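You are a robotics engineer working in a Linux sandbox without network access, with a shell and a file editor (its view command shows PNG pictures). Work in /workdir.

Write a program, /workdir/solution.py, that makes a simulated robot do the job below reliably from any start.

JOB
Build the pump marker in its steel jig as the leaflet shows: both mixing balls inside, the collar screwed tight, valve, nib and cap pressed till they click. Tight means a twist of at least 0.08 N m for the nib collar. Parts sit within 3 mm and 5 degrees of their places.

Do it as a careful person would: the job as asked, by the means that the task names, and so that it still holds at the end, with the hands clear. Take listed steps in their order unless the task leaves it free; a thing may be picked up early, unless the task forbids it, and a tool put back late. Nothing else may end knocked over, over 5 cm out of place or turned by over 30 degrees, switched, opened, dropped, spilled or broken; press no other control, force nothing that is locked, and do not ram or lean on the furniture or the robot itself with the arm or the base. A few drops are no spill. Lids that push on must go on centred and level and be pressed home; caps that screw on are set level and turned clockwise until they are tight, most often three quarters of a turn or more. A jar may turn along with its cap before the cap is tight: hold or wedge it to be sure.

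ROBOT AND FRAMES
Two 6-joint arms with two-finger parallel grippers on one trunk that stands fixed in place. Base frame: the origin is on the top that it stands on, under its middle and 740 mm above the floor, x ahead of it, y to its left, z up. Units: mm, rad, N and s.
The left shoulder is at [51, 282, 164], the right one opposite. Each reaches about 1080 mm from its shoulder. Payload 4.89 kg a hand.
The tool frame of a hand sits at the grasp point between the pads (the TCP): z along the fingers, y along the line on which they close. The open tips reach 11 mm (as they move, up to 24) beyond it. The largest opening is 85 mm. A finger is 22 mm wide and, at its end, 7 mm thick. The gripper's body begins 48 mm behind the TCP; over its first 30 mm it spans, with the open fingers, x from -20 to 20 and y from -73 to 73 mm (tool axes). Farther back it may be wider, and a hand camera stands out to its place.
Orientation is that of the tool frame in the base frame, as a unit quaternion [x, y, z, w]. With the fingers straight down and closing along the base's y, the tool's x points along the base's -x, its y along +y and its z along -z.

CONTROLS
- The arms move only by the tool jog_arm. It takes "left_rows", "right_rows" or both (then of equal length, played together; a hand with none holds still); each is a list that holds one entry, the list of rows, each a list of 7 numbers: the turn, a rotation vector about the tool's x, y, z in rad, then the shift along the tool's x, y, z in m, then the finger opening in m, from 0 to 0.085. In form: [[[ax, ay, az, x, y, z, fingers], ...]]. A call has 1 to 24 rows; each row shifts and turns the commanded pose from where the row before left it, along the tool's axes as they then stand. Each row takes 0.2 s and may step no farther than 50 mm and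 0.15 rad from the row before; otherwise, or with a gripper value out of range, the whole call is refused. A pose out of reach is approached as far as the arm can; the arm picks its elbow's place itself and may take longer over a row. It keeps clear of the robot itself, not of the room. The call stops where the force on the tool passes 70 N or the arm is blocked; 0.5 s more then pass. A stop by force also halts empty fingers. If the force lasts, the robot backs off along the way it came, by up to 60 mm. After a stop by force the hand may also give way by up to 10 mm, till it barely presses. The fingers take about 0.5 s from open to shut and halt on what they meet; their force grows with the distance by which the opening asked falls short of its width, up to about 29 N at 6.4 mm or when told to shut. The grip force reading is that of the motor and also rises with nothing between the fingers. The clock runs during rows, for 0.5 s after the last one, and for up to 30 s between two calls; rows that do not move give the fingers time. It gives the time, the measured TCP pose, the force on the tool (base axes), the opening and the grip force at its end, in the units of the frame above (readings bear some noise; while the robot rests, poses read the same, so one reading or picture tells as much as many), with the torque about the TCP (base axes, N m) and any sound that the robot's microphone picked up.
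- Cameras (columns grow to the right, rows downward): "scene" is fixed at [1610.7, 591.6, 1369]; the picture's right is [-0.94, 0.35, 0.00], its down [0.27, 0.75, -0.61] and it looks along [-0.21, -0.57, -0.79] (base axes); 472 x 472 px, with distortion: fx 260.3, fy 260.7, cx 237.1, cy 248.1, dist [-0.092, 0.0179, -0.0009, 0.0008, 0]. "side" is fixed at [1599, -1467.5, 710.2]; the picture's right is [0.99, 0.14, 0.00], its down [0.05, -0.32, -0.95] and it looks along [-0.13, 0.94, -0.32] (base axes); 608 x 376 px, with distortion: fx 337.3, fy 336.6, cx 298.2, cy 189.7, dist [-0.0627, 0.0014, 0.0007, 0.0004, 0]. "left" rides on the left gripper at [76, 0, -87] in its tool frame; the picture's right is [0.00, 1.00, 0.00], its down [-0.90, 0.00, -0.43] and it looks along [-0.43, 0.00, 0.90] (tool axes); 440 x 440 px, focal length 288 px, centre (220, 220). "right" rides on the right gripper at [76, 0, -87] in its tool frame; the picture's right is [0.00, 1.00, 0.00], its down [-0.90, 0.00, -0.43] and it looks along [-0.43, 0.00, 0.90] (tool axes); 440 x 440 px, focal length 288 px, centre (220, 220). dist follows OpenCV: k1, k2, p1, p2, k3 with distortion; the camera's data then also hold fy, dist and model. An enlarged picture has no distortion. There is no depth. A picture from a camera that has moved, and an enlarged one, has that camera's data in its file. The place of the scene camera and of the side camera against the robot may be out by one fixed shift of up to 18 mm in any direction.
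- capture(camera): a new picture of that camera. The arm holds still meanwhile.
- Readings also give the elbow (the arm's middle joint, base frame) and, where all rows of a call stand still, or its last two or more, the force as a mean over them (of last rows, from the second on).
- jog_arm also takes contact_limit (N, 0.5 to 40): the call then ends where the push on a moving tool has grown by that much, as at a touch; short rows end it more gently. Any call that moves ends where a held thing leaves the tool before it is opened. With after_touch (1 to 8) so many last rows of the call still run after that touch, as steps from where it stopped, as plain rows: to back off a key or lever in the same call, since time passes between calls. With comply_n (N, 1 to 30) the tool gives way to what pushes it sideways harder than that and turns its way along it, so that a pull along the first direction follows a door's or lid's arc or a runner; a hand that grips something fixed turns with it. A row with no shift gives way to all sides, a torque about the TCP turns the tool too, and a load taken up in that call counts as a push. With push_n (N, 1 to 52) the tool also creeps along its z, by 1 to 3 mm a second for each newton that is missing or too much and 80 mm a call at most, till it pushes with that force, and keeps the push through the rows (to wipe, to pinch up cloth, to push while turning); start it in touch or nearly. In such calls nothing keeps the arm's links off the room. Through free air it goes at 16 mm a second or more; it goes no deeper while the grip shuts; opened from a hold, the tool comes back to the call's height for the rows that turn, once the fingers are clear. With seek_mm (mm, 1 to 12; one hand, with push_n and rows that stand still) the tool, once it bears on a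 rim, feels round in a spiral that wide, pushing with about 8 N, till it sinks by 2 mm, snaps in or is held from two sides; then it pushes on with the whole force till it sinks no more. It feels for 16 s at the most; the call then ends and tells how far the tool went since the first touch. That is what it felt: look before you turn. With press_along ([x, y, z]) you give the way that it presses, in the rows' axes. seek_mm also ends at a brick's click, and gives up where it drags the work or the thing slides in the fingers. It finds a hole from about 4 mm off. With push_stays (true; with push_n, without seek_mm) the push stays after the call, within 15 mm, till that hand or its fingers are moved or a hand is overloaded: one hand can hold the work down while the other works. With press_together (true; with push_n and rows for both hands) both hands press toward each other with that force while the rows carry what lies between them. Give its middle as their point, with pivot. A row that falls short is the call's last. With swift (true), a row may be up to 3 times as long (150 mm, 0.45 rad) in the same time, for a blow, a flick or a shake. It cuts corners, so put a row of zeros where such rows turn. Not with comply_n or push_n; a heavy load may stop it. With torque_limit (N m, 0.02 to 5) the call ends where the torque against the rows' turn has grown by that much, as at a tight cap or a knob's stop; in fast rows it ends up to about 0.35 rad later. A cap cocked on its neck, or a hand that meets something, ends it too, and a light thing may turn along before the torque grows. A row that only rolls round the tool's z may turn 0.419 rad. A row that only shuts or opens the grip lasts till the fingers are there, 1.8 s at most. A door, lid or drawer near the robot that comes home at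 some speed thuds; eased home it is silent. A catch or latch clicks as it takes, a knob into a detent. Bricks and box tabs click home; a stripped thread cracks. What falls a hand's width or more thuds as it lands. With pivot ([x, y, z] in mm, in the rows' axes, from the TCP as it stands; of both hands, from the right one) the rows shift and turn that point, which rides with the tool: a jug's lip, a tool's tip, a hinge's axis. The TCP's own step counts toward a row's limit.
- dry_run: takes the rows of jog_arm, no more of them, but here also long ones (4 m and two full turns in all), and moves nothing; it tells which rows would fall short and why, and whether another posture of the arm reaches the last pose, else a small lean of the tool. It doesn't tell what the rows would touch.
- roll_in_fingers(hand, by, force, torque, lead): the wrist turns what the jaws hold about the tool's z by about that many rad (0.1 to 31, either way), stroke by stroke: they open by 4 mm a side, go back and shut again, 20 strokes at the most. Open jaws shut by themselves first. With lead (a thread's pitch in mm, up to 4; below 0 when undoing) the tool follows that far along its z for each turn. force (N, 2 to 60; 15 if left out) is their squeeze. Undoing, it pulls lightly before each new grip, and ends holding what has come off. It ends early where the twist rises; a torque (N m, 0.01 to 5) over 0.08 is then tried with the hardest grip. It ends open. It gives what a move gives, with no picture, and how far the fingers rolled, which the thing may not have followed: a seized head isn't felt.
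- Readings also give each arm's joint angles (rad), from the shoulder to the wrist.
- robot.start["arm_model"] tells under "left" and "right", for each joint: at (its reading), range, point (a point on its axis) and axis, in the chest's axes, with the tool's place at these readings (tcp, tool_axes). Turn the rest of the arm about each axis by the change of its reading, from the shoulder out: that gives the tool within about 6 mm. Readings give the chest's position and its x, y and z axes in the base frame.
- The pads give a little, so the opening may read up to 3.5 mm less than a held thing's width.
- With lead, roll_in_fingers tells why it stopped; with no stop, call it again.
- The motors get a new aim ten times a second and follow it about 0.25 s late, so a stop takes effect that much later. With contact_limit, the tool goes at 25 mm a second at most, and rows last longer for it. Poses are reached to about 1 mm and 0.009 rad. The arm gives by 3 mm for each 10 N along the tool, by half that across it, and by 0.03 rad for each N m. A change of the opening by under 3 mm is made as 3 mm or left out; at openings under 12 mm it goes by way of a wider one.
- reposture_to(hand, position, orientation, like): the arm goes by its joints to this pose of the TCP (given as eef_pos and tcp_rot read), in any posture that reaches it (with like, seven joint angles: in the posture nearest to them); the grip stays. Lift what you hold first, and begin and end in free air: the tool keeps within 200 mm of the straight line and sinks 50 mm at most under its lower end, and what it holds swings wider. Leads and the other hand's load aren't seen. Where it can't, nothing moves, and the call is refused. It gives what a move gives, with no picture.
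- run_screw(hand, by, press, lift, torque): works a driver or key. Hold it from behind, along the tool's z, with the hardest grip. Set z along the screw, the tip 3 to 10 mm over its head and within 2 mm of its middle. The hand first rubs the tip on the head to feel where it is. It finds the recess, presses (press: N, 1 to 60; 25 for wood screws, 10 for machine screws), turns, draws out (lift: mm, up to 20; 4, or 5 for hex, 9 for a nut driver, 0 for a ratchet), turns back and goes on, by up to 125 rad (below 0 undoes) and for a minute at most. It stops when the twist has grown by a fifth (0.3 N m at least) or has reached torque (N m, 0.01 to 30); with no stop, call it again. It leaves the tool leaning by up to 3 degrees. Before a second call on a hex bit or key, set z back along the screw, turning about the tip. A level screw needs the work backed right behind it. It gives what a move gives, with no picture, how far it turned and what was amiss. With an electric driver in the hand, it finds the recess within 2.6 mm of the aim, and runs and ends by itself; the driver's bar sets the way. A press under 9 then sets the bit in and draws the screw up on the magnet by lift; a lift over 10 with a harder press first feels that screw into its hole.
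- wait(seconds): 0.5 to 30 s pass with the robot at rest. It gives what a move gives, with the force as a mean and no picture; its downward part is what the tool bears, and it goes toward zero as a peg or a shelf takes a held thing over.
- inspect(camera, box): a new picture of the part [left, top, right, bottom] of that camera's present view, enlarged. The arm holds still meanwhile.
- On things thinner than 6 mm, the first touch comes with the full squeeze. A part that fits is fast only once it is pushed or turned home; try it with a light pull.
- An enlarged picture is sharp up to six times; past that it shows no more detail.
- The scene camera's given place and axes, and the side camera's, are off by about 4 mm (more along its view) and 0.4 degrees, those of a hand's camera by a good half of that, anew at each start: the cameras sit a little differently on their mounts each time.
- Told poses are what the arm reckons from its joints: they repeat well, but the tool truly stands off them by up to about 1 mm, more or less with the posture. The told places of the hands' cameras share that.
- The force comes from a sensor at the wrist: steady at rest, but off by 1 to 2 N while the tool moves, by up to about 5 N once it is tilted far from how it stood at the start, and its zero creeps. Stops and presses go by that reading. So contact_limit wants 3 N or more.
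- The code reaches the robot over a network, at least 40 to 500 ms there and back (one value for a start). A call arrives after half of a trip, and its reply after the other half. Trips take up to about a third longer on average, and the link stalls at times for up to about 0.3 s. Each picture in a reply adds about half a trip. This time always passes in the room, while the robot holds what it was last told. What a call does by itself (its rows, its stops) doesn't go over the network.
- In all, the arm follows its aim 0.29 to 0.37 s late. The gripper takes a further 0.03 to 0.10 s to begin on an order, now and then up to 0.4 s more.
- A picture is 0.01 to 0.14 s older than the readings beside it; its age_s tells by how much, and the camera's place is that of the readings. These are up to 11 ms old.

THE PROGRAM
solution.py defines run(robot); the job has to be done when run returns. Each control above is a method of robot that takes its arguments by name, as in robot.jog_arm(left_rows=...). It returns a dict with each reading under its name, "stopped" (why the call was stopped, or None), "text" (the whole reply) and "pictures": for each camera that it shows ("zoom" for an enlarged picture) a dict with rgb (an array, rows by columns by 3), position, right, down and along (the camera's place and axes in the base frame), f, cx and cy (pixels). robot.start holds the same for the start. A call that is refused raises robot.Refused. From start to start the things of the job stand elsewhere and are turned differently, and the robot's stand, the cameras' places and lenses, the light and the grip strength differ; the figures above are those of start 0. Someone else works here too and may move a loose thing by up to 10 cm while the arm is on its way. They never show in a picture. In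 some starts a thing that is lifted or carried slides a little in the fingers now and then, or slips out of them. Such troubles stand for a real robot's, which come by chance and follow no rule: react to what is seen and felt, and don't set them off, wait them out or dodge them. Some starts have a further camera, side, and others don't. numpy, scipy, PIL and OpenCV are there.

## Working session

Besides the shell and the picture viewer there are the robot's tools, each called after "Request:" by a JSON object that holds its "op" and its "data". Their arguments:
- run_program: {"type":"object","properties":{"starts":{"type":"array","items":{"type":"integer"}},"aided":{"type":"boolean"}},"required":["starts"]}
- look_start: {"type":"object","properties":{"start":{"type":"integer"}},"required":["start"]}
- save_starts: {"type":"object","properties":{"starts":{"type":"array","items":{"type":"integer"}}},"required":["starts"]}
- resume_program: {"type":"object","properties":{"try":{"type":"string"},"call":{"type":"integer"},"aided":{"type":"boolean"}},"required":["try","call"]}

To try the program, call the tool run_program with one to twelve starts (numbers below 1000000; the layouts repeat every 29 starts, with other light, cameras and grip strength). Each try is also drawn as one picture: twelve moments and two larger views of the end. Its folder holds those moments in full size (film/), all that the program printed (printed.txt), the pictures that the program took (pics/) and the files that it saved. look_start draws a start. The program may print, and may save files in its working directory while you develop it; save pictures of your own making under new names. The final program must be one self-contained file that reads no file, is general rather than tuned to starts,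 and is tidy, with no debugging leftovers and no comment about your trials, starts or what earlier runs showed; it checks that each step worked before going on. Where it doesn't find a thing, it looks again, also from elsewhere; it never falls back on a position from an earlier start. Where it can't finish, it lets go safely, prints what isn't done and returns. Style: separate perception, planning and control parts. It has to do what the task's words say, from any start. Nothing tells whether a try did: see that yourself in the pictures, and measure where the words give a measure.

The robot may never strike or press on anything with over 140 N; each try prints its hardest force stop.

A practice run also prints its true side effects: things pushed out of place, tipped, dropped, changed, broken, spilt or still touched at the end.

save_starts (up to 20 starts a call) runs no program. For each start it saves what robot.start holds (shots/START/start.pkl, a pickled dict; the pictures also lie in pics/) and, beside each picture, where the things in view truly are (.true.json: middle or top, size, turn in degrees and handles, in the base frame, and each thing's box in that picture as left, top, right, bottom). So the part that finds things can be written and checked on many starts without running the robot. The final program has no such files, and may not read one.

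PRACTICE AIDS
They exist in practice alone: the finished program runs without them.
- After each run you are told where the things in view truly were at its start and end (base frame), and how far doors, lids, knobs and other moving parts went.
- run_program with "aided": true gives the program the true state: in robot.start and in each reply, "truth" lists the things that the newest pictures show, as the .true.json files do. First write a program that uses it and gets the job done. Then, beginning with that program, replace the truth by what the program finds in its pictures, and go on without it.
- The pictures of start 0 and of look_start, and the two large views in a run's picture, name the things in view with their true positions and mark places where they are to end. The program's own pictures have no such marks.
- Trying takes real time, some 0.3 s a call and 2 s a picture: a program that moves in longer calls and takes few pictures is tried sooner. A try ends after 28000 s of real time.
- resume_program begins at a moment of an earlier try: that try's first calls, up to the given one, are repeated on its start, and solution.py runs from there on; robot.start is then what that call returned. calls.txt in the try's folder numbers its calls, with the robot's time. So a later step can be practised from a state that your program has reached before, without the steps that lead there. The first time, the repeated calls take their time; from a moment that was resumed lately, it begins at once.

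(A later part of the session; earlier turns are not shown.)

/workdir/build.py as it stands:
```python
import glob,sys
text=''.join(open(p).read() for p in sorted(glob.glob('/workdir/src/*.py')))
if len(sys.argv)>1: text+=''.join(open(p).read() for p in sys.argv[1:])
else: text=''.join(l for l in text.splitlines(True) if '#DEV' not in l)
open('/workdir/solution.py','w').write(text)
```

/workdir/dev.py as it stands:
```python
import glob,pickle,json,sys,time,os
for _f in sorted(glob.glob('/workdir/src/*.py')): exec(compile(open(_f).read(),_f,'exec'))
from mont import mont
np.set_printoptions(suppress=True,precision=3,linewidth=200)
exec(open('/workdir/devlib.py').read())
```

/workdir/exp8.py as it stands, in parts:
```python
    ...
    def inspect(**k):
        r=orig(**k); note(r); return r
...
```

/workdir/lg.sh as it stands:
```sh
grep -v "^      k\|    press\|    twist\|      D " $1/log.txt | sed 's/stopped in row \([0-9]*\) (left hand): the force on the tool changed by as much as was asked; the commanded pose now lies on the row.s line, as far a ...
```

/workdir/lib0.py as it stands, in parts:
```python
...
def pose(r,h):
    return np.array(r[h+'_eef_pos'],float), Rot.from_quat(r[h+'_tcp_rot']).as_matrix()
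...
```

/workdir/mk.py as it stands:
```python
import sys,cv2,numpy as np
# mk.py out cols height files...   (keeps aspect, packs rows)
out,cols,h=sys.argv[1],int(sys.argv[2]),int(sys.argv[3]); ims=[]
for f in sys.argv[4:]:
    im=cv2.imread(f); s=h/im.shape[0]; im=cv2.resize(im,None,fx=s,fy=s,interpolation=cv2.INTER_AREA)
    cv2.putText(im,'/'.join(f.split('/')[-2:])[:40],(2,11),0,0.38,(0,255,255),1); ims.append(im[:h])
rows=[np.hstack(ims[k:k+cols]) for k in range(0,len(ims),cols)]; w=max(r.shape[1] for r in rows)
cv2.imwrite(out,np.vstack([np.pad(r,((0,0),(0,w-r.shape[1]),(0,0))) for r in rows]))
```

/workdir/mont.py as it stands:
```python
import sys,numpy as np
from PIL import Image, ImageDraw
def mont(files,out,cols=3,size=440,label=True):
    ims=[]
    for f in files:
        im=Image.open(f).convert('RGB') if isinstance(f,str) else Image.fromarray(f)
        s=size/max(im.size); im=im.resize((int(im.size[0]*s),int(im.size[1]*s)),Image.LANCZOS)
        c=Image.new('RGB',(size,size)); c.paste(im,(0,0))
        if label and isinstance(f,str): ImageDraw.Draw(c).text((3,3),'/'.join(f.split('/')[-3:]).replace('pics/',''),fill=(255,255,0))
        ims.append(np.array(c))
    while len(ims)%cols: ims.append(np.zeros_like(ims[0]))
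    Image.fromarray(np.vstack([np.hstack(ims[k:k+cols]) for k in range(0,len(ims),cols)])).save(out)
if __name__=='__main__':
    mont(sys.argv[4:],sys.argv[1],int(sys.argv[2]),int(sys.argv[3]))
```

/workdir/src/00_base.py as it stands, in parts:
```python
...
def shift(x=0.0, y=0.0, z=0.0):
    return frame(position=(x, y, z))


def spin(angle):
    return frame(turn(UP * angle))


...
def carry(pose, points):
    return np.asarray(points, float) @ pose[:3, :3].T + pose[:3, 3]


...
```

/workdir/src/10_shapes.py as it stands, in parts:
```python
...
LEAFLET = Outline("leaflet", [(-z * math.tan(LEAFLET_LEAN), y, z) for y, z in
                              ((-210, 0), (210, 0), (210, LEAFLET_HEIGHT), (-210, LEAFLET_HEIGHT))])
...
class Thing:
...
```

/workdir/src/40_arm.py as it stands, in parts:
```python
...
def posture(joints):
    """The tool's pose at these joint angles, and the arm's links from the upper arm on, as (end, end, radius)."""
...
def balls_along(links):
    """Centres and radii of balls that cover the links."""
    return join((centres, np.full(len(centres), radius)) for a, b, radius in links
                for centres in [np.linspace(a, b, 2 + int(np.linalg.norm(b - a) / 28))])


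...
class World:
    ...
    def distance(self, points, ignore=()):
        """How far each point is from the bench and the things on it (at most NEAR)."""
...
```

Request:
{"op": "run_program", "data": {"starts": [312,313,314,315,316,317,318,319,320,321,322,323]}}

```text
start 312: the program ran to its end; ended at 776 s after 350 calls; force stops 0; side effects: none; picture: runs/068_start312/film.png
truly, at the start (base frame, mm): steel marker jig middle [475.0, 27.0, 15.0], turned -89.0 degrees; marker barrel middle [342.0, 36.0, 14.0], turned 63.0 degrees; mixing ball middle [524.0, 211.0, 6.0], turned -119.0 degrees; pump valve middle [369.0, 216.0, 19.0], turned -99.0 degrees; nib collar middle [447.0, 172.0, 23.0], turned -66.0 degrees; felt nib middle [403.0, 262.0, 16.0], turned -176.0 degrees; pump marker cap middle [536.0, 295.0, 16.0], turned 31.0 degrees; marker parts board middle [440.0, 185.0, 8.0], turned 90.0 degrees; pump marker leaflet middle [193.0, -32.0, 133.0], turned 86.0 degrees
truly, at the end (base frame, mm): steel marker jig middle [475.0, 27.0, 15.0], turned -89.0 degrees; marker barrel middle [475.0, 27.0, 56.0], turned -151.0 degrees; mixing ball middle [478.0, 31.0, 16.0], turned 144.0 degrees; mixing ball middle [472.0, 22.0, 22.0], turned 132.0 degrees; pump valve middle [475.0, 27.0, 104.0], turned -174.0 degrees; nib collar middle [475.0, 27.0, 114.0], turned 92.0 degrees; felt nib middle [475.0, 27.0, 137.0], turned 7.0 degrees; pump marker cap middle [475.0, 27.0, 135.0], turned 52.0 degrees; marker parts board middle [440.0, 185.0, 8.0], turned 90.0 degrees; pump marker leaflet middle [193.0, -32.0, 133.0], turned 86.0 degrees
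The marker is built.

start 313: the program ran to its end; ended at 828 s after 345 calls; force stops 0; side effects: none; picture: runs/068_start313/film.png
truly, at the start (base frame, mm): steel marker jig middle [395.0, -19.0, 15.0], turned 86.0 degrees; marker barrel middle [443.0, 252.0, 58.0], turned -11.0 degrees; mixing ball middle [515.0, 370.0, 6.0], turned 26.0 degrees; mixing ball middle [601.0, 175.0, 6.0], turned -93.0 degrees; pump valve middle [355.0, 142.0, 11.0], turned -91.0 degrees; nib collar middle [460.0, 182.0, 23.0], turned -93.0 degrees; felt nib middle [483.0, 295.0, 13.0], turned 77.0 degrees; pump marker cap middle [367.0, 260.0, 24.0], turned 172.0 degrees; marker parts board middle [440.0, 185.0, 8.0], turned 90.0 degrees; pump marker leaflet middle [215.0, 7.0, 133.0], turned 89.0 degrees
truly, at the end (base frame, mm): steel marker jig middle [395.0, -19.0, 15.0], turned 85.0 degrees; marker barrel middle [395.0, -19.0, 56.0], turned -37.0 degrees; mixing ball middle [390.0, -18.0, 22.0], turned 119.0 degrees; pump valve middle [395.0, -19.0, 104.0], turned -142.0 degrees; nib collar middle [395.0, -19.0, 114.0], turned 93.0 degrees; felt nib middle [395.0, -19.0, 137.0], turned 10.0 degrees; pump marker cap middle [395.0, -19.0, 135.0], turned 100.0 degrees; pump marker leaflet middle [215.0, 7.0, 133.0], turned 89.0 degrees; marker parts board middle [440.0, 185.0, 8.0], turned 90.0 degrees
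The marker is built.

start 314: the program ran to its end; ended at 1132 s after 499 calls; force stops 0; side effects: none; picture: runs/068_start314/film.png
truly, at the start (base frame, mm): steel marker jig middle [443.0, 1.0, 15.0], turned -152.0 degrees; marker barrel middle [371.0, 171.0, 58.0], turned 1.0 degrees; mixing ball middle [351.0, 274.0, 6.0], turned -138.0 degrees; mixing ball middle [526.0, 318.0, 6.0], turned 172.0 degrees; pump valve middle [428.0, 348.0, 11.0], turned 4.0 degrees; nib collar middle [491.0, 196.0, 23.0], turned 88.0 degrees; felt nib middle [527.0, 265.0, 8.0], turned -91.0 degrees; pump marker cap middle [404.0, 289.0, 24.0], turned 16.0 degrees; marker parts board middle [440.0, 235.0, 8.0], turned 90.0 degrees; pump marker leaflet middle [194.0, 41.0, 133.0], turned 88.0 degrees
truly, at the end (base frame, mm): steel marker jig middle [443.0, 1.0, 15.0], turned -152.0 degrees; marker barrel middle [443.0, 1.0, 56.0], turned -34.0 degrees; pump valve middle [443.0, 1.0, 104.0], turned -60.0 degrees; nib collar middle [443.0, 1.0, 114.0], turned 175.0 degrees; felt nib middle [443.0, 1.0, 137.0], turned -126.0 degrees; pump marker cap middle [443.0, 1.0, 135.0], turned 103.0 degrees; pump marker leaflet middle [169.0, 10.0, 133.0], turned 92.0 degrees; marker parts board middle [440.0, 235.0, 8.0], turned 90.0 degrees
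The marker is built.

start 315: the program ran to its end; ended at 671 s after 325 calls; force stops 0; side effects: none; picture: runs/068_start315/film.png
truly, at the start (base frame, mm): steel marker jig middle [484.0, -115.0, 15.0], turned -151.0 degrees; marker barrel middle [473.0, -16.0, 14.0], turned -3.0 degrees; mixing ball middle [577.0, 247.0, 6.0], turned 84.0 degrees; mixing ball middle [617.0, 242.0, 6.0], turned -109.0 degrees; pump valve middle [594.0, 86.0, 19.0], turned -161.0 degrees; nib collar middle [531.0, 73.0, 23.0], turned -153.0 degrees; felt nib middle [547.0, 157.0, 16.0], turned -27.0 degrees; pump marker cap middle [513.0, 228.0, 23.0], turned -45.0 degrees; marker parts board middle [540.0, 135.0, 8.0], turned 90.0 degrees; pump marker leaflet middle [297.0, -24.0, 133.0], turned 90.0 degrees
truly, at the end (base frame, mm): steel marker jig middle [484.0, -115.0, 15.0], turned -151.0 degrees; marker barrel middle [484.0, -115.0, 56.0], turned -93.0 degrees; mixing ball middle [486.0, -120.0, 16.0], turned 28.0 degrees; mixing ball middle [482.0, -110.0, 22.0], turned -51.0 degrees; pump valve middle [484.0, -115.0, 104.0], turned 106.0 degrees; nib collar middle [484.0, -115.0, 114.0], turned 70.0 degrees; felt nib middle [484.0, -115.0, 137.0], turned 55.0 degrees; pump marker cap middle [484.0, -115.0, 135.0], turned 58.0 degrees; pump marker leaflet middle [297.0, -24.0, 133.0], turned 90.0 degrees; marker parts board middle [540.0, 135.0, 8.0], turned 90.0 degrees
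The marker is built.

start 316: the program ran to its end; ended at 807 s after 391 calls; force stops 0; side effects: none; picture: runs/068_start316/film.png
truly, at the start (base frame, mm): steel marker jig middle [518.0, -62.0, 15.0], turned 76.0 degrees; marker barrel middle [467.0, 196.0, 58.0], turned 76.0 degrees; mixing ball middle [492.0, 272.0, 14.0], turned -149.0 degrees; pump valve middle [404.0, 193.0, 11.0], turned 12.0 degrees; nib collar middle [575.0, 131.0, 19.0], turned -5.0 degrees; felt nib middle [548.0, 196.0, 16.0], turned 121.0 degrees; pump marker cap middle [427.0, 147.0, 24.0], turned -43.0 degrees; pump marker leaflet middle [241.0, 5.0, 133.0], turned 88.0 degrees; marker parts board middle [490.0, 185.0, 8.0], turned 90.0 degrees
truly, at the end (base frame, mm): steel marker jig middle [518.0, -62.0, 15.0], turned 76.0 degrees; marker barrel middle [518.0, -62.0, 56.0], turned 14.0 degrees; pump valve middle [518.0, -62.0, 104.0], turned -83.0 degrees; nib collar middle [518.0, -62.0, 114.0], turned 172.0 degrees; felt nib middle [518.0, -62.0, 137.0], turned 55.0 degrees; pump marker cap middle [518.0, -62.0, 135.0], turned 51.0 degrees; pump marker leaflet middle [241.0, 5.0, 133.0], turned 88.0 degrees; marker parts board middle [490.0, 185.0, 8.0], turned 90.0 degrees
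The marker is built.

start 317: the program ran to its end; ended at 850 s after 393 calls; force stops 0; side effects: none; picture: runs/068_start317/film.png
truly, at the start (base frame, mm): steel marker jig middle [495.0, -71.0, 15.0], turned -133.0 degrees; marker barrel middle [510.0, 198.0, 58.0], turned 22.0 degrees; mixing ball middle [406.0, 96.0, 6.0], turned 85.0 degrees; mixing ball middle [606.0, 216.0, 6.0], turned 128.0 degrees; pump valve middle [598.0, 136.0, 19.0], turned 89.0 degrees; nib collar middle [451.0, 173.0, 21.0], turned -177.0 degrees; felt nib middle [563.0, 311.0, 8.0], turned 47.0 degrees; pump marker cap middle [455.0, 335.0, 16.0], turned -83.0 degrees; marker parts board middle [528.0, 165.0, 8.0], turned 96.0 degrees; pump marker leaflet middle [305.0, -16.0, 133.0], turned 91.0 degrees
truly, at the end (base frame, mm): steel marker jig middle [495.0, -71.0, 15.0], turned -133.0 degrees; marker barrel middle [495.0, -71.0, 56.0], turned -14.0 degrees; pump valve middle [495.0, -71.0, 104.0], turned -16.0 degrees; nib collar middle [495.0, -71.0, 114.0], turned -10.0 degrees; pump marker cap middle [495.0, -71.0, 135.0], turned -65.0 degrees; pump marker leaflet middle [305.0, -16.0, 133.0], turned 91.0 degrees; marker parts board middle [528.0, 165.0, 8.0], turned 96.0 degrees
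The marker is built.

start 318: the program ran to its end; ended at 917 s after 402 calls; force stops 0; side effects: none; picture: runs/068_start318/film.png
truly, at the start (base frame, mm): steel marker jig middle [384.0, -82.0, 15.0], turned -155.0 degrees; marker barrel middle [323.0, 77.0, 34.0], turned -73.0 degrees; mixing ball middle [506.0, 285.0, 14.0], turned -19.0 degrees; pump valve middle [455.0, 103.0, 19.0], turned 58.0 degrees; nib collar middle [401.0, 201.0, 23.0], turned -137.0 degrees; felt nib middle [455.0, 142.0, 16.0], turned -125.0 degrees; pump marker cap middle [400.0, 250.0, 32.0], turned 90.0 degrees; marker parts board middle [440.0, 185.0, 8.0], turned 90.0 degrees; pump marker leaflet middle [198.0, -2.0, 133.0], turned 89.0 degrees
truly, at the end (base frame, mm): steel marker jig middle [384.0, -82.0, 15.0], turned -155.0 degrees; marker barrel middle [384.0, -82.0, 56.0], turned 24.0 degrees; pump valve middle [384.0, -82.0, 104.0], turned 5.0 degrees; nib collar middle [384.0, -82.0, 114.0], turned 45.0 degrees; felt nib middle [384.0, -82.0, 137.0], turned 50.0 degrees; pump marker cap middle [384.0, -82.0, 135.0], turned 10.0 degrees; pump marker leaflet middle [198.0, -2.0, 133.0], turned 89.0 degrees; marker parts board middle [440.0, 185.0, 8.0], turned 90.0 degrees
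The marker is built.

start 319: the program ran to its end; ended at 859 s after 380 calls; force stops 0; side effects: none; picture: runs/068_start319/film.png
truly, at the start (base frame, mm): steel marker jig middle [483.0, -121.0, 15.0], turned -45.0 degrees; marker barrel middle [493.0, 222.0, 58.0], turned 8.0 degrees; mixing ball middle [487.0, 60.0, 14.0], turned -26.0 degrees; pump valve middle [465.0, 108.0, 19.0], turned 4.0 degrees; nib collar middle [388.0, 111.0, 23.0], turned -36.0 degrees; felt nib middle [513.0, 145.0, 16.0], turned 20.0 degrees; pump marker cap middle [400.0, 14.0, 16.0], turned -35.0 degrees; pump marker leaflet middle [200.0, -62.0, 133.0], turned 97.0 degrees; marker parts board middle [456.0, 140.0, 8.0], turned 89.0 degrees
truly, at the end (base frame, mm): steel marker jig middle [483.0, -121.0, 15.0], turned -45.0 degrees; marker barrel middle [483.0, -121.0, 56.0], turned -46.0 degrees; pump valve middle [483.0, -121.0, 104.0], turned -72.0 degrees; nib collar middle [483.0, -121.0, 114.0], turned 88.0 degrees; felt nib middle [483.0, -121.0, 137.0], turned 42.0 degrees; pump marker cap middle [483.0, -121.0, 135.0], turned 170.0 degrees; pump marker leaflet middle [200.0, -62.0, 133.0], turned 97.0 degrees; marker parts board middle [456.0, 140.0, 8.0], turned 89.0 degrees
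The marker is built.

start 320: the program ran to its end; ended at 650 s after 315 calls; force stops 0; side effects: none; picture: runs/068_start320/film.png
truly, at the start (base frame, mm): steel marker jig middle [446.0, 65.0, 15.0], turned 8.0 degrees; marker barrel middle [442.0, 331.0, 58.0], turned 141.0 degrees; mixing ball middle [522.0, 192.0, 6.0], turned 72.0 degrees; mixing ball middle [528.0, 161.0, 6.0], turned -1.0 degrees; pump valve middle [472.0, 156.0, 19.0], turned 15.0 degrees; nib collar middle [389.0, 220.0, 23.0], turned -54.0 degrees; felt nib middle [543.0, 332.0, 8.0], turned 14.0 degrees; pump marker cap middle [378.0, 306.0, 24.0], turned -71.0 degrees; marker parts board middle [440.0, 235.0, 8.0], turned 90.0 degrees; pump marker leaflet middle [220.0, 86.0, 133.0], turned 86.0 degrees
truly, at the end (base frame, mm): steel marker jig middle [446.0, 65.0, 15.0], turned 8.0 degrees; marker barrel middle [446.0, 65.0, 56.0], turned 126.0 degrees; mixing ball middle [442.0, 62.0, 22.0], turned -2.0 degrees; mixing ball middle [450.0, 68.0, 16.0], turned -88.0 degrees; pump valve middle [446.0, 65.0, 104.0], turned -39.0 degrees; nib collar middle [446.0, 65.0, 114.0], turned 76.0 degrees; felt nib middle [446.0, 65.0, 137.0], turned -145.0 degrees; pump marker cap middle [446.0, 65.0, 135.0], turned 128.0 degrees; pump marker leaflet middle [220.0, 86.0, 133.0], turned 86.0 degrees; marker parts board middle [440.0, 235.0, 8.0], turned 90.0 degrees
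The marker is built.

start 321: the program ran to its end; ended at 783 s after 370 calls; force stops 0; side effects: none; picture: runs/068_start321/film.png
truly, at the start (base frame, mm): steel marker jig middle [397.0, -116.0, 15.0], turned -52.0 degrees; marker barrel middle [337.0, 64.0, 31.0], turned 85.0 degrees; mixing ball middle [448.0, 136.0, 14.0], turned -11.0 degrees; mixing ball middle [432.0, 95.0, 14.0], turned 162.0 degrees; pump valve middle [337.0, 215.0, 12.0], turned 116.0 degrees; nib collar middle [490.0, 155.0, 23.0], turned 167.0 degrees; felt nib middle [506.0, 61.0, 16.0], turned 142.0 degrees; pump marker cap middle [439.0, 223.0, 23.0], turned -164.0 degrees; marker parts board middle [448.0, 141.0, 8.0], turned 97.0 degrees; pump marker leaflet middle [203.0, -80.0, 133.0], turned 88.0 degrees
truly, at the end (base frame, mm): steel marker jig middle [397.0, -116.0, 15.0], turned -52.0 degrees; marker barrel middle [397.0, -116.0, 56.0], turned 66.0 degrees; mixing ball middle [401.0, -113.0, 22.0], turned -84.0 degrees; mixing ball middle [393.0, -119.0, 16.0], turned 114.0 degrees; pump valve middle [397.0, -116.0, 104.0], turned 167.0 degrees; nib collar middle [397.0, -116.0, 114.0], turned 14.0 degrees; felt nib middle [397.0, -116.0, 137.0], turned 35.0 degrees; pump marker cap middle [397.0, -116.0, 135.0], turned 83.0 degrees; pump marker leaflet middle [203.0, -80.0, 133.0], turned 88.0 degrees; marker parts board middle [448.0, 141.0, 8.0], turned 97.0 degrees
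The marker is built.

start 322: the program ran to its end; ended at 724 s after 341 calls; force stops 0; side effects: none; picture: runs/068_start322/film.png
truly, at the start (base frame, mm): steel marker jig middle [477.0, 4.0, 15.0], turned 100.0 degrees; marker barrel middle [441.0, 274.0, 58.0], turned -100.0 degrees; mixing ball middle [515.0, 323.0, 14.0], turned -99.0 degrees; mixing ball middle [357.0, 207.0, 6.0], turned -134.0 degrees; pump valve middle [370.0, 150.0, 19.0], turned 176.0 degrees; nib collar middle [455.0, 159.0, 23.0], turned -83.0 degrees; felt nib middle [394.0, 349.0, 11.0], turned 105.0 degrees; pump marker cap middle [511.0, 402.0, 16.0], turned -146.0 degrees; pump marker leaflet middle [209.0, -56.0, 133.0], turned 99.0 degrees; marker parts board middle [440.0, 235.0, 8.0], turned 90.0 degrees
truly, at the end (base frame, mm): steel marker jig middle [477.0, 4.0, 15.0], turned 100.0 degrees; marker barrel middle [477.0, 4.0, 56.0], turned -141.0 degrees; pump valve middle [477.0, 4.0, 104.0], turned 80.0 degrees; nib collar middle [477.0, 4.0, 114.0], turned 45.0 degrees; felt nib middle [477.0, 4.0, 137.0], turned 157.0 degrees; pump marker cap middle [477.0, 4.0, 135.0], turned 90.0 degrees; pump marker leaflet middle [209.0, -56.0, 133.0], turned 99.0 degrees; marker parts board middle [440.0, 235.0, 8.0], turned 90.0 degrees
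The marker is built.

start 323: the program ran to its end; ended at 1056 s after 448 calls; force stops 0; side effects: none; picture: runs/068_start323/film.png
truly, at the start (base frame, mm): steel marker jig middle [423.0, -56.0, 15.0], turned 91.0 degrees; marker barrel middle [358.0, 10.0, 14.0], turned -103.0 degrees; mixing ball middle [428.0, 180.0, 14.0], turned 12.0 degrees; mixing ball middle [565.0, 86.0, 14.0], turned 130.0 degrees; pump valve middle [598.0, 141.0, 12.0], turned -27.0 degrees; nib collar middle [354.0, 109.0, 15.0], turned -16.0 degrees; felt nib middle [487.0, 102.0, 16.0], turned -71.0 degrees; pump marker cap middle [475.0, 222.0, 23.0], turned -26.0 degrees; marker parts board middle [490.0, 135.0, 8.0], turned 90.0 degrees; pump marker leaflet middle [241.0, -26.0, 133.0], turned 91.0 degrees
truly, at the end (base frame, mm): steel marker jig middle [423.0, -56.0, 15.0], turned 91.0 degrees; marker barrel middle [423.0, -56.0, 56.0], turned 29.0 degrees; pump valve middle [423.0, -56.0, 104.0], turned 100.0 degrees; nib collar middle [423.0, -56.0, 114.0], turned 158.0 degrees; pump marker cap middle [423.0, -56.0, 135.0], turned 45.0 degrees; pump marker leaflet middle [240.0, -26.0, 133.0], turned 91.0 degrees; marker parts board middle [490.0, 135.0, 8.0], turned 90.0 degrees
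The marker is built.
```

```bash
cd /workdir; cat sm.sh; for d in runs/068_start*; do echo "== $d"; grep "TROUBLE\|  ball \|heard: .*thud\|pressed [0-9]\|blocked" $d/log.txt | sed 's/  */ /g; s/\[(.*//' | cut -c1-110 | tr '\n' ';'; echo; done
```

```text
# summary of runs: bash sm.sh 036
for d in $(ls -d runs/$1_start* | sort -t t -k3 -n); do echo "== $d $(tail -1 $d/log.txt) :: $(bash lg.sh $d 130 | grep "TROUBLE\|pressed [0-9]\|  lay \|! stopped\|down again" | sed "s/\[('.*//; s/ stopped in row [0-9]* (left hand)://; s/; the commanded.*//; s/ *pressed \([0-9.]*\) [0-9.]* \(heard: \)*/P\1 /; s/  lay .*/lay/; s/ *down again \([0-9.]*\).*/again \1/" | tr '\n' '|' | cut -c1-${2:-700})"; done
== runs/068_start312
TROUBLE the barrel is no longer where it was ; ! None ['heard: thud'] [474.25, 21.55, 129.62] [-0.9, -0.4, 0.0] 29.6; ball heard: thud 1; ball 2; pressed 93.07 92.8 heard: snap 18.3; pressed 120.71 120.8 heard: snap 17.0; pressed 109.71 110.5 heard: snap 20.2;
== runs/068_start313
 ! None ['heard: thud'] [394.96, -18.96, 129.78] [-0.3, 0.3, 0.0] 29.6; ball heard: thud 1; ball 2; pressed 92.77 92.8 heard: snap 18.6; pressed 120.09 120.8 heard: snap 18.2; pressed 109.8 110.5 heard: snap 23.3;
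== runs/068_start314
 ! None ['heard: thud'] [444.5, -4.67, 130.58] [0.0, -0.2, 0.3] 30.4; ball heard: thud 1; ! None ['heard: thud'] [444.27, 0.72, 130.79] [-0.4, 0.2, 0.5] 30.4; ball heard: thud 2; pressed 93.97 92.8 heard: snap 22.4; ! stopped in row 11 (left hand): the arm was blocked (forearm on something outside); the commanded pose is no;TROUBLE the arm stopped: stopped in row 11 (left hand): the arm was blocked (forearm on something outside); th; ! stopped in row 14 (left hand): the arm was blocked (forearm on something outside); the commanded pose is no;TROUBLE the arm stopped: stopped in row 14 (left hand): the arm was blocked (forearm on something outside); th; ! None ['heard: thud'] [447.37, 12.35, 169.94] [2.2, -3.1, -1.5] 34.0;TROUBLE the nib does not sit straight on the stack ; pressed 121.86 120.8 heard: snap 18.0; pressed 111.29 110.5 heard: snap 22.4;
== runs/068_start315
 ! None ['heard: thud'] [484.64, -112.98, 132.86] [-0.9, 0.0, -0.1] 29.5; ball heard: thud 1; ball 2; pressed 92.88 92.8 heard: snap 25.4; pressed 120.49 120.8 heard: snap 18.2; pressed 110.36 110.5 heard: snap 15.3;
== runs/068_start316
 ! None ['heard: thud'] [519.79, -61.74, 130.41] [-0.4, -0.1, 0.1] 30.4; ball heard: thud 1; ! None ['heard: thud'] [519.26, -61.9, 129.97] [-0.1, -0.3, 0.4] 30.4; ball heard: thud 2; pressed 93.98 92.8 heard: snap 20.7;TROUBLE the collar slipped out of the fingers ;TROUBLE the collar slipped out of the fingers ; pressed 121.15 120.8 heard: snap 19.9; pressed 110.81 110.5 heard: snap 23.7;
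== runs/068_start317
 ! None ['heard: thud'] [492.71, -78.84, 130.62] [-0.7, -0.5, 1.5] 29.6; ball heard: thud 1; ball 2; pressed 93.18 92.8 heard: snap 19.1; pressed 120.34 120.8 heard: snap 18.0; pressed 110.21 110.5 heard: snap 20.3;
== runs/068_start318
 ! None ['heard: thud'] [384.01, -81.23, 130.62] [0.9, -0.1, 0.9] 29.7; ball heard: thud 1; ball 2;TROUBLE the valve is no longer where it was ; pressed 92.46 92.8 heard: snap 21.5; pressed 120.21 120.8 heard: snap 18.1; pressed 109.74 110.5 heard: snap 27.4;
== runs/068_start319
 ! None ['heard: thud'] [482.49, -120.79, 130.55] [-0.7, -0.5, -0.1] 29.5; ball heard: thud 1; ! None ['heard: thud'] [482.44, -121.1, 130.24] [-0.2, 0.0, -0.3] 29.5; ball heard: thud 2; pressed 92.0 92.8 heard: snap 15.2;TROUBLE the collar slipped out of the fingers ;TROUBLE the collar is no longer where it was ; pressed 119.17 120.8 heard: snap 19.2; pressed 109.2 110.5 heard: snap 14.3;
== runs/068_start320
 ! None ['heard: thud'] [446.47, 64.71, 130.26] [-0.1, -0.2, 0.8] 29.5; ball heard: thud 1; ball 2; pressed 92.04 92.8 heard: snap 18.3; pressed 119.95 120.8 heard: snap 18.2; pressed 108.93 110.5 heard: snap 26.7;
== runs/068_start321
 ball 1; ball 2; pressed 92.63 92.8 heard: snap 16.0; pressed 120.45 120.8 heard: snap 18.8; pressed 109.75 110.5 heard: snap 21.3;
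== runs/068_start322
 ! None ['heard: thud'] [478.23, 3.39, 129.75] [-0.8, -0.2, 0.4] 30.4; ball heard: thud 1; ! None ['heard: thud'] [478.14, 6.61, 132.35] [-0.2, 0.3, 0.4] 30.4; ball heard: thud 2; pressed 93.52 92.8 heard: snap 15.4;TROUBLE the nib is no longer where it was ; pressed 121.19 120.8 heard: snap 18.7; pressed 111.03 110.5 heard: snap 19.4;
== runs/068_start323
 ! None ['heard: thud'] [422.57, -55.56, 130.14] [0.8, 0.1, 0.4] 30.4; ball heard: thud 1; ! None ['heard: thud'] [421.81, -55.59, 131.09] [0.8, -0.5, 0.4] 29.6; ball heard: thud 2; pressed 93.64 92.8 heard: snap 19.7;TROUBLE the nib is no longer where it was ; pressed 121.16 120.8 heard: snap 18.4; pressed 110.76 110.5 heard: snap 21.3;
```

```bash
cd /workdir && awk '/STEP collar/,/STEP cap/' runs/068_start314/log.txt | grep -v "      k0\|  fit \|others\|twist\|track" | cut -c1-330
```

```text
STEP collar screwed tight 347.8 530
 close collar 3 [493.26, 195.29, 23.05] -> [492.6, 194.98, 22.96] [-0.99, -0.0, -0.17] 0.58 0.36
  take collar [496.98, 195.0, 42.46] [0.42, 0.0, -0.91] [-0.91, -0.0, -0.42] 31.7 49.7 False
  lift [[497.0, 195.0, 82.0], [475.0, 112.0, 82.0]]
  watch [0.38, 0.11, 0.2] 0.15 0.55
   line [0.67, 1.21] 155.53 [0.09, 0.53] 
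   line [-0.27, 0.49] 120.83 [0.17, 0.04] 
    ! stopped in row 16 (left hand): the force on the tool changed by as much as was asked; the commanded pose now lies on the row's line, as far along as the tool got [] [448.74, 15.6, 111.76] [1.7, -2.9, -0.4] 30.8
   down True [0.43, 0.11, 98.05] [1.7, -2.9, -0.4] 
  top collar [-0.24, -0.04, 97.05] [0.08, 0.02] 0.52 
   rolled 6.0 False [444.1, -0.06, 142.66] [-0.3, -0.1, -0.1] [0.01, -0.05, -0.01]
   rolled 6.0 False [445.2, -0.36, 140.26] [-0.6, 0.1, 0.0] [-0.01, -0.08, 0.0]
   rolled 0.31 True [444.9, -0.56, 140.06] [0.0, -0.1, -0.1] [0.01, 0.01, 0.0]
  top collar [-0.1, -0.11, 91.84] [0.04, 0.17] 0.51 
STEP nib pressed in 523.9 803
 close nib 3 [529.67, 265.12, 8.71] -> [528.82, 264.94, 7.94] [-0.03, -1.0, -0.0] 0.89 0.35
  take nib [534.82, 264.73, 25.65] [0.0, 0.0, -1.0] [-1.0, 0.03, 0.0] 32.0 50.0 False
  lift [[535.0, 264.0, 66.0], [418.0, 206.0, 66.0]]
  lay [412.24, 212.29, 33.25] [-0.01, -0.07, -1.0]
    ! stopped in row 16 (left hand): the force on the tool changed by as much as was asked; the commanded pose now lies on the row's line, as far along as the tool got [] [412.64, 211.71, 33.58] [0.2, 0.3, 1.0] 26.8
 close nib 3 [412.46, 204.02, 16.31] -> [412.7, 205.45, 15.84] [1.0, 0.01, 0.07] 0.6 0.07
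  take nib [429.64, 205.61, 36.38] [-0.19, -0.0, -0.98] [-0.98, -0.01, 0.19] 16 34 False
  lift [[428.0, 205.0, 61.0], [441.0, 118.0, 61.0]]
  watch [-0.24, -0.03, 0.14] 0.03 0.58
   line [2.13, 4.88] 173.77 [-0.28, -1.27] 
    ! stopped in row 11 (left hand): the arm was blocked (forearm on something outside); the commanded pose is now the measured one [] [444.53, 4.78, 196.81] [2.1, -1.9, -1.8] 13.2
TROUBLE the arm stopped: stopped in row 11 (left hand): the arm was blocked (forearm on something outside); the commanded pose is now the measured one 
  lay [432.63, 204.65, 34.94] [-0.24, 0.0, -0.97]
    ! stopped in row 17 (left hand): the force on the tool changed by as much as was asked; the commanded pose now lies on the row's line, as far along as the tool got [] [432.53, 205.08, 36.01] [0.2, 0.0, 1.1] 13.2
  refit [0.68, -0.36, 0.0] 0.48
  watch [-2.86, 1.42, -4.5] 0.04 0.56
 close nib 3 [411.95, 205.08, 22.04] -> [415.56, 205.56, 15.87] [1.0, 0.0, 0.06] 0.62 0.13
  take nib [432.64, 205.57, 36.15] [-0.2, -0.0, -0.98] [-0.98, -0.0, 0.2] 16 34 False
  lift [[431.0, 205.0, 61.0], [443.0, 117.0, 61.0]]
  watch [-0.1, -0.03, -0.04] 0.05 0.58
   line [1.86, 4.09] 174.57 [-0.2, -1.24] 
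    ! stopped in row 14 (left hand): the arm was blocked (forearm on something outside); the commanded pose is now the measured one [] [445.64, 2.49, 196.3] [2.1, -1.7, -1.5] 13.2
TROUBLE the arm stopped: stopped in row 14 (left hand): the arm was blocked (forearm on something outside); the commanded pose is now the measured one 
  lay [431.91, 204.65, 35.29] [-0.24, -0.0, -0.97]
    ! stopped in row 16 (left hand): the force on the tool changed by as much as was asked; the commanded pose now lies on the row's line, as far along as the tool got [] [432.24, 204.69, 36.3] [0.3, -0.2, 1.1] 13.2
  refit [0.61, -0.09, 0.0] 0.5
  watch [-2.78, 1.39, -4.63] 0.05 0.53
 close nib 3 [412.36, 204.69, 20.99] -> [415.64, 204.86, 15.76] [1.0, -0.0, 0.05] 0.65 0.12
  take nib [432.83, 204.86, 35.97] [-0.21, 0.0, -0.98] [-0.98, 0.0, 0.21] 16 34 False
  lift [[431.0, 205.0, 61.0], [443.0, 117.0, 61.0]]
  watch [-0.12, -0.06, -0.02] 0.02 0.57
   line [2.02, 4.26] 174.71 [-0.08, -0.83] 
   line [-0.99, -3.75] 144.27 [2.13, 7.18] 
   line [-0.18, 2.04] 140.68 [-0.26, -1.34] 
   line [1.11, 3.64] 140.21 [-1.53, -4.94] 
   line [0.27, 0.42] 142.36 [0.12, 0.47] 
    ! stopped in row 9 (left hand): the force on the tool changed by as much as was asked; the commanded pose now lies on the row's line, as far along as the tool got [] [447.47, 11.35, 170.44] [1.9, -3.1, 0.0] 13.2
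   down True [0.3, -0.5, 130.04] [1.9, -3.1, 0.0] 
   pushed 129.75 [2.1, -3.9, 0.2]
    ! None ['heard: thud'] [447.37, 12.35, 169.94] [2.2, -3.1, -1.5] 34.0
TROUBLE the nib does not sit straight on the stack 
  refit [0.25, -0.12, 0.0] 0.46
  watch [-2.9, 1.33, -4.66] 0.05 0.54
 survey 9 [('board', [442.0, 234.0, 0.0], 0.86), ('leaflet', [258.0, 11.0, 0.0], 0.88), ('jig', [444.0, 0.0, 15.0], 0.0), ('barrel', [444.0, 0.0, 56.0], 0.54), ('valve', [444.0, 0.0, 104.0], 0.56), ('collar', [444.0, 0.0, 114.0], 0.51), ('cap', [405.0, 290.0, 23.0], 0.66), ('nib', [471.0, 86.0, 7.0], 0.64)]
 close nib 3 [470.82, 86.26, 6.53] -> [470.24, 85.97, 7.43] [0.46, 0.89, 0.0] 0.81 0.2
  take nib [475.74, 96.57, 27.02] [0.0, 0.0, -1.0] [0.46, 0.89, 0.0] 16 34 False
  lift [[475.0, 97.0, 87.0], [467.0, 71.0, 87.0]]
  watch [-0.12, 0.01, 0.05] 0.02 0.56
   line [1.84, 0.3] 176.57 [-0.67, -0.71] 
   line [-0.34, -0.26] 142.9 [-0.12, 0.13] 
    ! stopped in row 13 (left hand): the force on the tool changed by as much as was asked; the commanded pose now lies on the row's line, as far along as the tool got [] [455.92, 12.02, 149.25] [0.9, -2.9, 0.0] 13.2
   down True [-0.04, -0.13, 122.41] [0.9, -2.9, 0.0] 
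  top nib [-0.2, -0.22, 121.7] [-0.16, -0.07] 0.88 
    ! stopped in row 6 (left hand): the force on the tool changed by as much as was asked; the commanded pose now lies on the row's line, as far along as the tool got [] [443.36, -0.63, 179.12] [0.2, -0.4, 1.8] 0.0
    press 155.46 2.9
    press 155.26 6.9
    press 155.16 9.2
    press 154.76 13.2
    ! None ['heard: snap'] [443.76, -0.63, 177.62] [-0.1, 0.3, 14.4] 0.0
    press 153.96 13.9
  pressed 121.86 120.8 heard: snap 18.0
STEP cap pressed on 1032.4 1353
```

View /workdir/runs/068_start314/film.png

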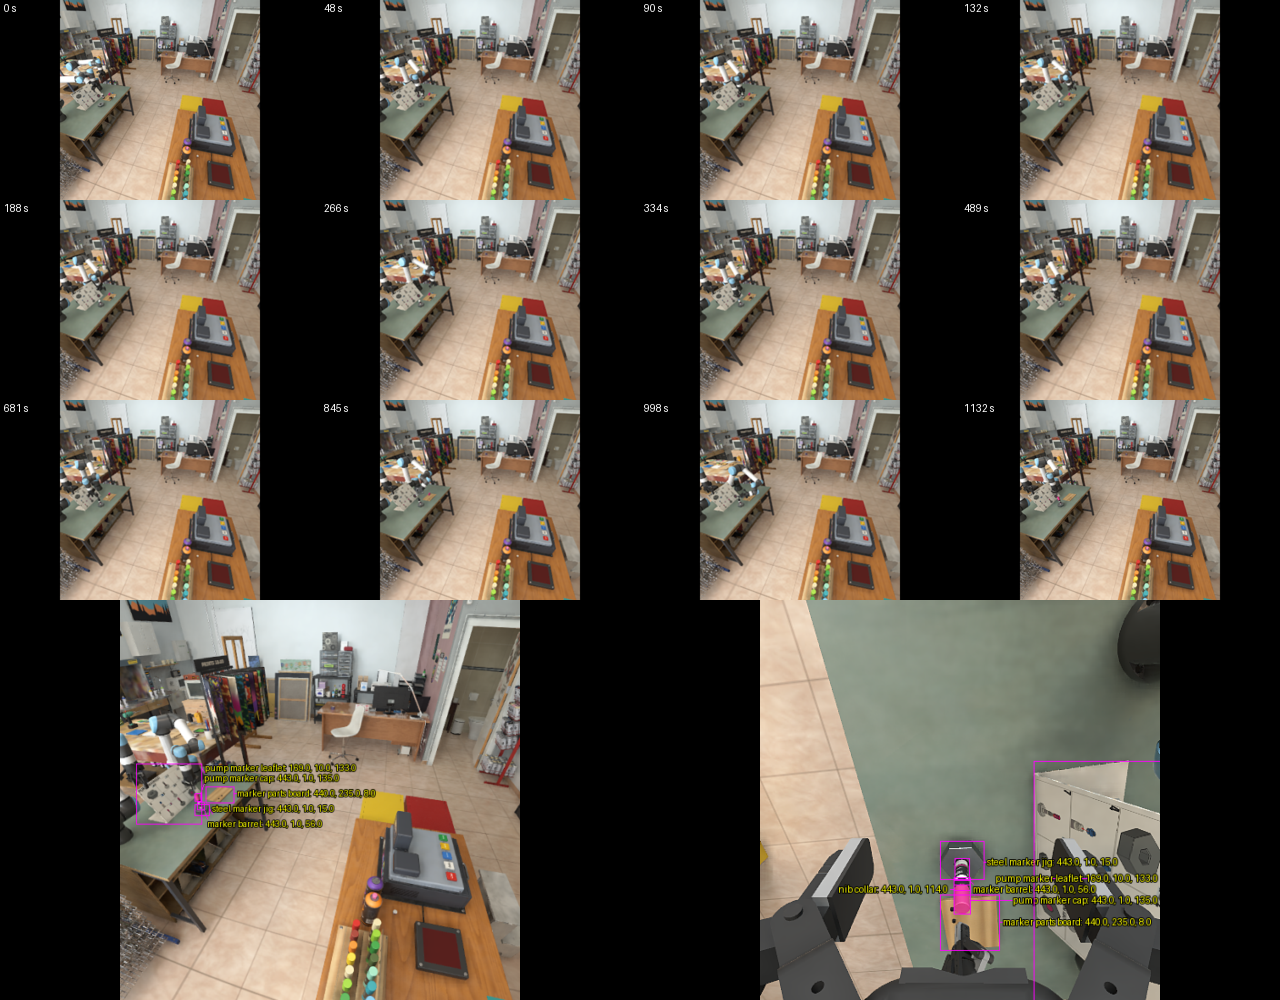

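```bash
cd /workdir && grep -n "survey\|calib" runs/068_start314/log.txt | head -3 | cut -c1-200; awk '$2>520 && $2<800' runs/068_start314/calls.txt | awk '{printf "%s:%s:%s ",$1,$2,substr($4,1,3)}'; grep -n "blocked" runs/068_start314/calls.txt; ls runs/068_start314/*measure_nib*; grep -rl "forearm on" runs/*/log.txt
```

```text
1: survey 9 [('board', [441.0, 238.0, 0.0], 0.73), ('leaflet', [289.0, 43.0, 0.0], 0.92), ('jig', [441.0, 3.0, 15.0], 0.0), ('barrel', [370.0, 175.0, 60.0], 0.37), ('cap', [403.0, 293.0, 24.0], 0.63),
2: calib 6 [-1.74, 0.93, 6.22] [-0.04, -0.52, -6.67] [444.22, -0.13, 15.0] 0.59
3: survey 9 [('board', [442.0, 235.0, 0.0], 0.8), ('leaflet', [292.0, 38.0, 0.0], 0.92), ('jig', [444.0, -0.0, 15.0], 0.0), ('barrel', [373.0, 171.0, 58.0], 0.46), ('cap', [405.0, 290.0, 24.0], 0.62),
228:521.2:jog 229:522.4:jog 230:523.9:jog 231:524.1:ins 232:524.5:ins 233:527.9:jog 234:534.0:jog 235:534.2:ins 236:540.1:jog 237:541.4:jog 238:541.7:ins 239:546.2:jog 240:546.4:ins 241:558.6:jog 242:563.2:jog 243:563.5:ins 244:567.2:jog 245:567.5:ins 246:569.6:jog 247:569.9:ins 248:571.8:jog 249:575.2:jog 250:579.1:jog 251:583.3:jog 252:585.0:jog 253:586.8:jog 254:588.5:jog 255:592.2:jog 256:592.5:ins 257:594.5:jog 258:594.8:ins 259:600.7:jog 260:602.0:jog 261:602.2:ins 262:610.0:jog 263:615.9:jog 264:617.6:jog 265:617.9:ins 266:621.8:jog 267:622.0:ins 268:624.1:jog 269:624.4:ins 270:626.2:jog 271:628.9:jog 272:629.1:ins 273:635.9:jog 274:638.6:jog 275:638.8:ins 276:639.1:ins 277:644.5:jog 278:646.0:jog 279:652.4:jog 280:655.1:jog 281:659.5:jog 282:661.2:jog 283:662.9:jog 284:666.2:jog 285:670.3:jog 286:673.6:jog 287:675.5:jog 288:680.8:jog 289:681.0:ins 290:686.4:jog 291:686.6:ins 292:689.9:jog 293:690.2:ins 294:692.0:jog 295:692.2:ins 296:696.6:jog 297:696.9:ins 298:698.9:jog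 299:699.2:ins 300:705.1:jog 301:706.5:jog 302:706.7:ins 303:713.8:jog 304:719.6:jog 305:721.3:jog 306:721.6:ins 307:725.5:jog 308:725.7:ins 309:728.0:jog 310:728.2:ins 311:730.1:jog 312:732.8:jog 313:733.0:ins 314:739.6:jog 315:742.3:jog 316:742.5:ins 317:742.9:ins 318:748.6:jog 319:750.1:jog 320:756.6:jog 321:760.9:jog 322:765.0:jog 323:766.7:jog 324:768.4:jog 325:771.8:jog 326:775.8:jog 327:779.1:jog 328:781.0:jog 329:786.3:jog 330:786.5:ins 331:792.0:jog 332:792.2:ins 333:795.5:jog 334:795.8:ins 335:797.6:jog 336:797.8:ins runs/068_start314/k045_measure_nib.jpg
runs/068_start314/k050_measure_nib.jpg
runs/068_start314/k055_measure_nib.jpg
runs/068_start314/k056_measure_nib.jpg
runs/068_start314/k057_measure_nib.jpg
runs/068_start314/k058_measure_nib.jpg
runs/068_start314/k059_measure_nib.jpg
runs/068_start314/k060_measure_nib.jpg
runs/068_start314/k061_measure_nib.jpg
runs/068_start314/k066_measure_nib.jpg
runs/068_start314/k067_measure_nib.jpg
runs/068_start314/k068_measure_nib.jpg
runs/051_start28/log.txt
runs/068_start314/log.txt
```

```bash
cd /workdir && grep -B3 -A3 "forearm on" runs/051_start28/log.txt | cut -c1-250 | head -20; cat > inj4.py <<'E'


def run(robot):
    r=robot.start
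    print({k:v for k,v in r.items() if k.startswith('left')}); print(r['text'][:300])
    from PIL import Image
    for c,box in (('scene',None),('side',None),('right',None)):
        try: p=robot.capture(camera=c)
        except Exception as e: print(c,e); continue
        print(c,[(t['name'],t['centre'],t.get('tilt'),t.get('yaw')) for t in p['truth'] if 'leaf' in t['name']])
    p=robot.inspect(camera='scene',box=[0,110,170,280])
E
python3 build.py devhooks.py inj4.py
```

```text
0.27 [-0.269, 0.098] [([198.0, -2.0, 133.0], 89.0)] 
0.33 [-0.33, 0.096] [([198.0, -2.0, 133.0], 89.0)] 
0.39 [-0.391, 0.098] [([198.0, -2.0, 133.0], 89.0)] 
    ! stopped in row 3 (left hand): the arm was blocked (forearm on something outside); the commanded pose is now the measured one [] [605.0, 514.4, 379.8] [-0.3, 0.3, -0.1] 85.1
```

Request:
{"op": "resume_program", "data": {"try": "068_start314", "call": 277, "aided": true}}

```text
start 314: the program ran to its end; ended at 646 s after 4 calls; force stops 0; side effects: mk nib is still touched; picture: runs/069_start314/film.png
truly, at the start (base frame, mm): steel marker jig middle [443.0, 1.0, 15.0], turned -152.0 degrees; marker barrel middle [371.0, 171.0, 58.0], turned 1.0 degrees; mixing ball middle [351.0, 274.0, 6.0], turned -138.0 degrees; mixing ball middle [526.0, 318.0, 6.0], turned 172.0 degrees; pump valve middle [428.0, 348.0, 11.0], turned 4.0 degrees; nib collar middle [491.0, 196.0, 23.0], turned 88.0 degrees; felt nib middle [527.0, 265.0, 8.0], turned -91.0 degrees; pump marker cap middle [404.0, 289.0, 24.0], turned 16.0 degrees; marker parts board middle [440.0, 235.0, 8.0], turned 90.0 degrees; pump marker leaflet middle [194.0, 41.0, 133.0], turned 88.0 degrees
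truly, at the end (base frame, mm): steel marker jig middle [443.0, 1.0, 15.0], turned -152.0 degrees; marker barrel middle [443.0, 1.0, 56.0], turned -35.0 degrees; mixing ball middle [438.0, 1.0, 22.0], turned 96.0 degrees; mixing ball middle [448.0, 0.0, 16.0], turned 59.0 degrees; pump valve middle [443.0, 1.0, 104.0], turned -61.0 degrees; nib collar middle [443.0, 1.0, 114.0], turned 174.0 degrees; felt nib middle [460.0, -6.0, 178.0], turned 134.0 degrees; pump marker cap middle [404.0, 289.0, 24.0], turned 16.0 degrees; pump marker leaflet middle [169.0, 30.0, 133.0], turned 94.0 degrees; marker parts board middle [440.0, 235.0, 8.0], turned 90.0 degrees
{'left_eef_pos': [444.1, 5.0, 197.0], 'left_tcp_rot': [0.251, 0.75, -0.191, 0.582], 'left_contact_force': [2.1, -1.9, -1.8], 'left_ft_torque': [-0.03, -0.11, 0.01], 'left_grip_width': 13.2, 'left_grasp_force': 49.2, 'left_joint angles': [0.545, 0.475, 0.0, 2.433, 4.224, 1.478, -0.03], 'left_elbow': [221.9, 314.1, 541.9], "left joints allow a turn about the tool's z of": [2.967, -2.967]}
time: 644.5
left_eef_pos: [444.1, 5.0, 197.0]
left_tcp_rot: [0.251, 0.75, -0.191, 0.582]
left_contact_force: [2.1, -1.9, -1.8]
left_ft_torque: [-0.03, -0.11, 0.01]
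left_grip_width: 13.2
left_grasp_force: 49.2
left_joint angles: [0.545, 0.475, 0.0, 2.433, 4.224, 1.478, -0.03]
left_elbow: [221.9, 314.
scene [('pump marker leaflet', [169.0, 30.0, 133.0], 0, 94.0)]
side [('pump marker leaflet', [169.0, 30.0, 133.0], 0, 94.0)]
right [('pump marker leaflet', [169.0, 30.0, 133.0], 0, 94.0)]
```

```bash
cd /workdir && ls runs/069_start314/pics; cat > t28.py <<'E'
exec(open('dev.py').read())
j=np.array([0.545,0.475,2.433,4.224,1.478,-0.03]); pose,links=posture(j); print(pose[:3,3]); 
for l in links: print(l)
for name,L in (('known',Thing(LEAFLET,shift(292,38)@spin(math.radians(-2)))),('now',Thing(LEAFLET,shift(169,30)@spin(math.radians(4))@shift(96.5)))):
    for l in links:
        c,r=balls_along([l]); d=L.distance(c)-r; print(name,d.min().round(),c[d.argmin()].round())
    print(carry(L.pose,LEAFLET.corners))
E
python3 t28.py; python3 mk.py v/a.jpg 2 640 runs/069_start314/pics/*zoom.png runs/069_start314/pics/*side.png
```

```text
324_scene.json
324_scene.png
325_side.json
325_side.png
326_right.json
326_right.png
327_zoom.json
327_zoom.png
[443.816   4.366 196.384]
(array([-11.542, 301.992, 163.8  ]), array([154.668, 201.228, 541.749]), 46)
(array([226.21 , 319.236, 541.749]), array([303.803, 272.196, 160.396]), 42)
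(array([303.803, 272.196, 160.396]), array([234.334, 157.608, 160.396]), 44)
(array([230.024, 160.222, 141.041]), array([255.888, 144.542, 257.167]), 44)
(array([240.369, 156.117, 262.186]), array([325.721,  92.453, 234.58 ]), 44)
known 50.0 [ 72. 252. 353.]
known 41.0 [304. 272. 160.]
known -21.0 [234. 158. 160.]
known -34.0 [230. 160. 141.]
known 33.0 [240. 156. 262.]
[[ 284.671 -171.872    0.   ]
 [ 299.329  247.872    0.   ]
 [ 154.647  252.924  265.   ]
 [ 139.989 -166.82   265.   ]]
now 20.0 [ 51. 264. 306.]
now 85.0 [304. 272. 160.]
now 13.0 [234. 158. 160.]
now 0.0 [230. 160. 141.]
now 67.0 [240. 156. 262.]
[[ 279.914 -172.757    0.   ]
 [ 250.616  246.22     0.   ]
 [ 106.199  236.121  265.   ]
 [ 135.496 -182.856  265.   ]]
```

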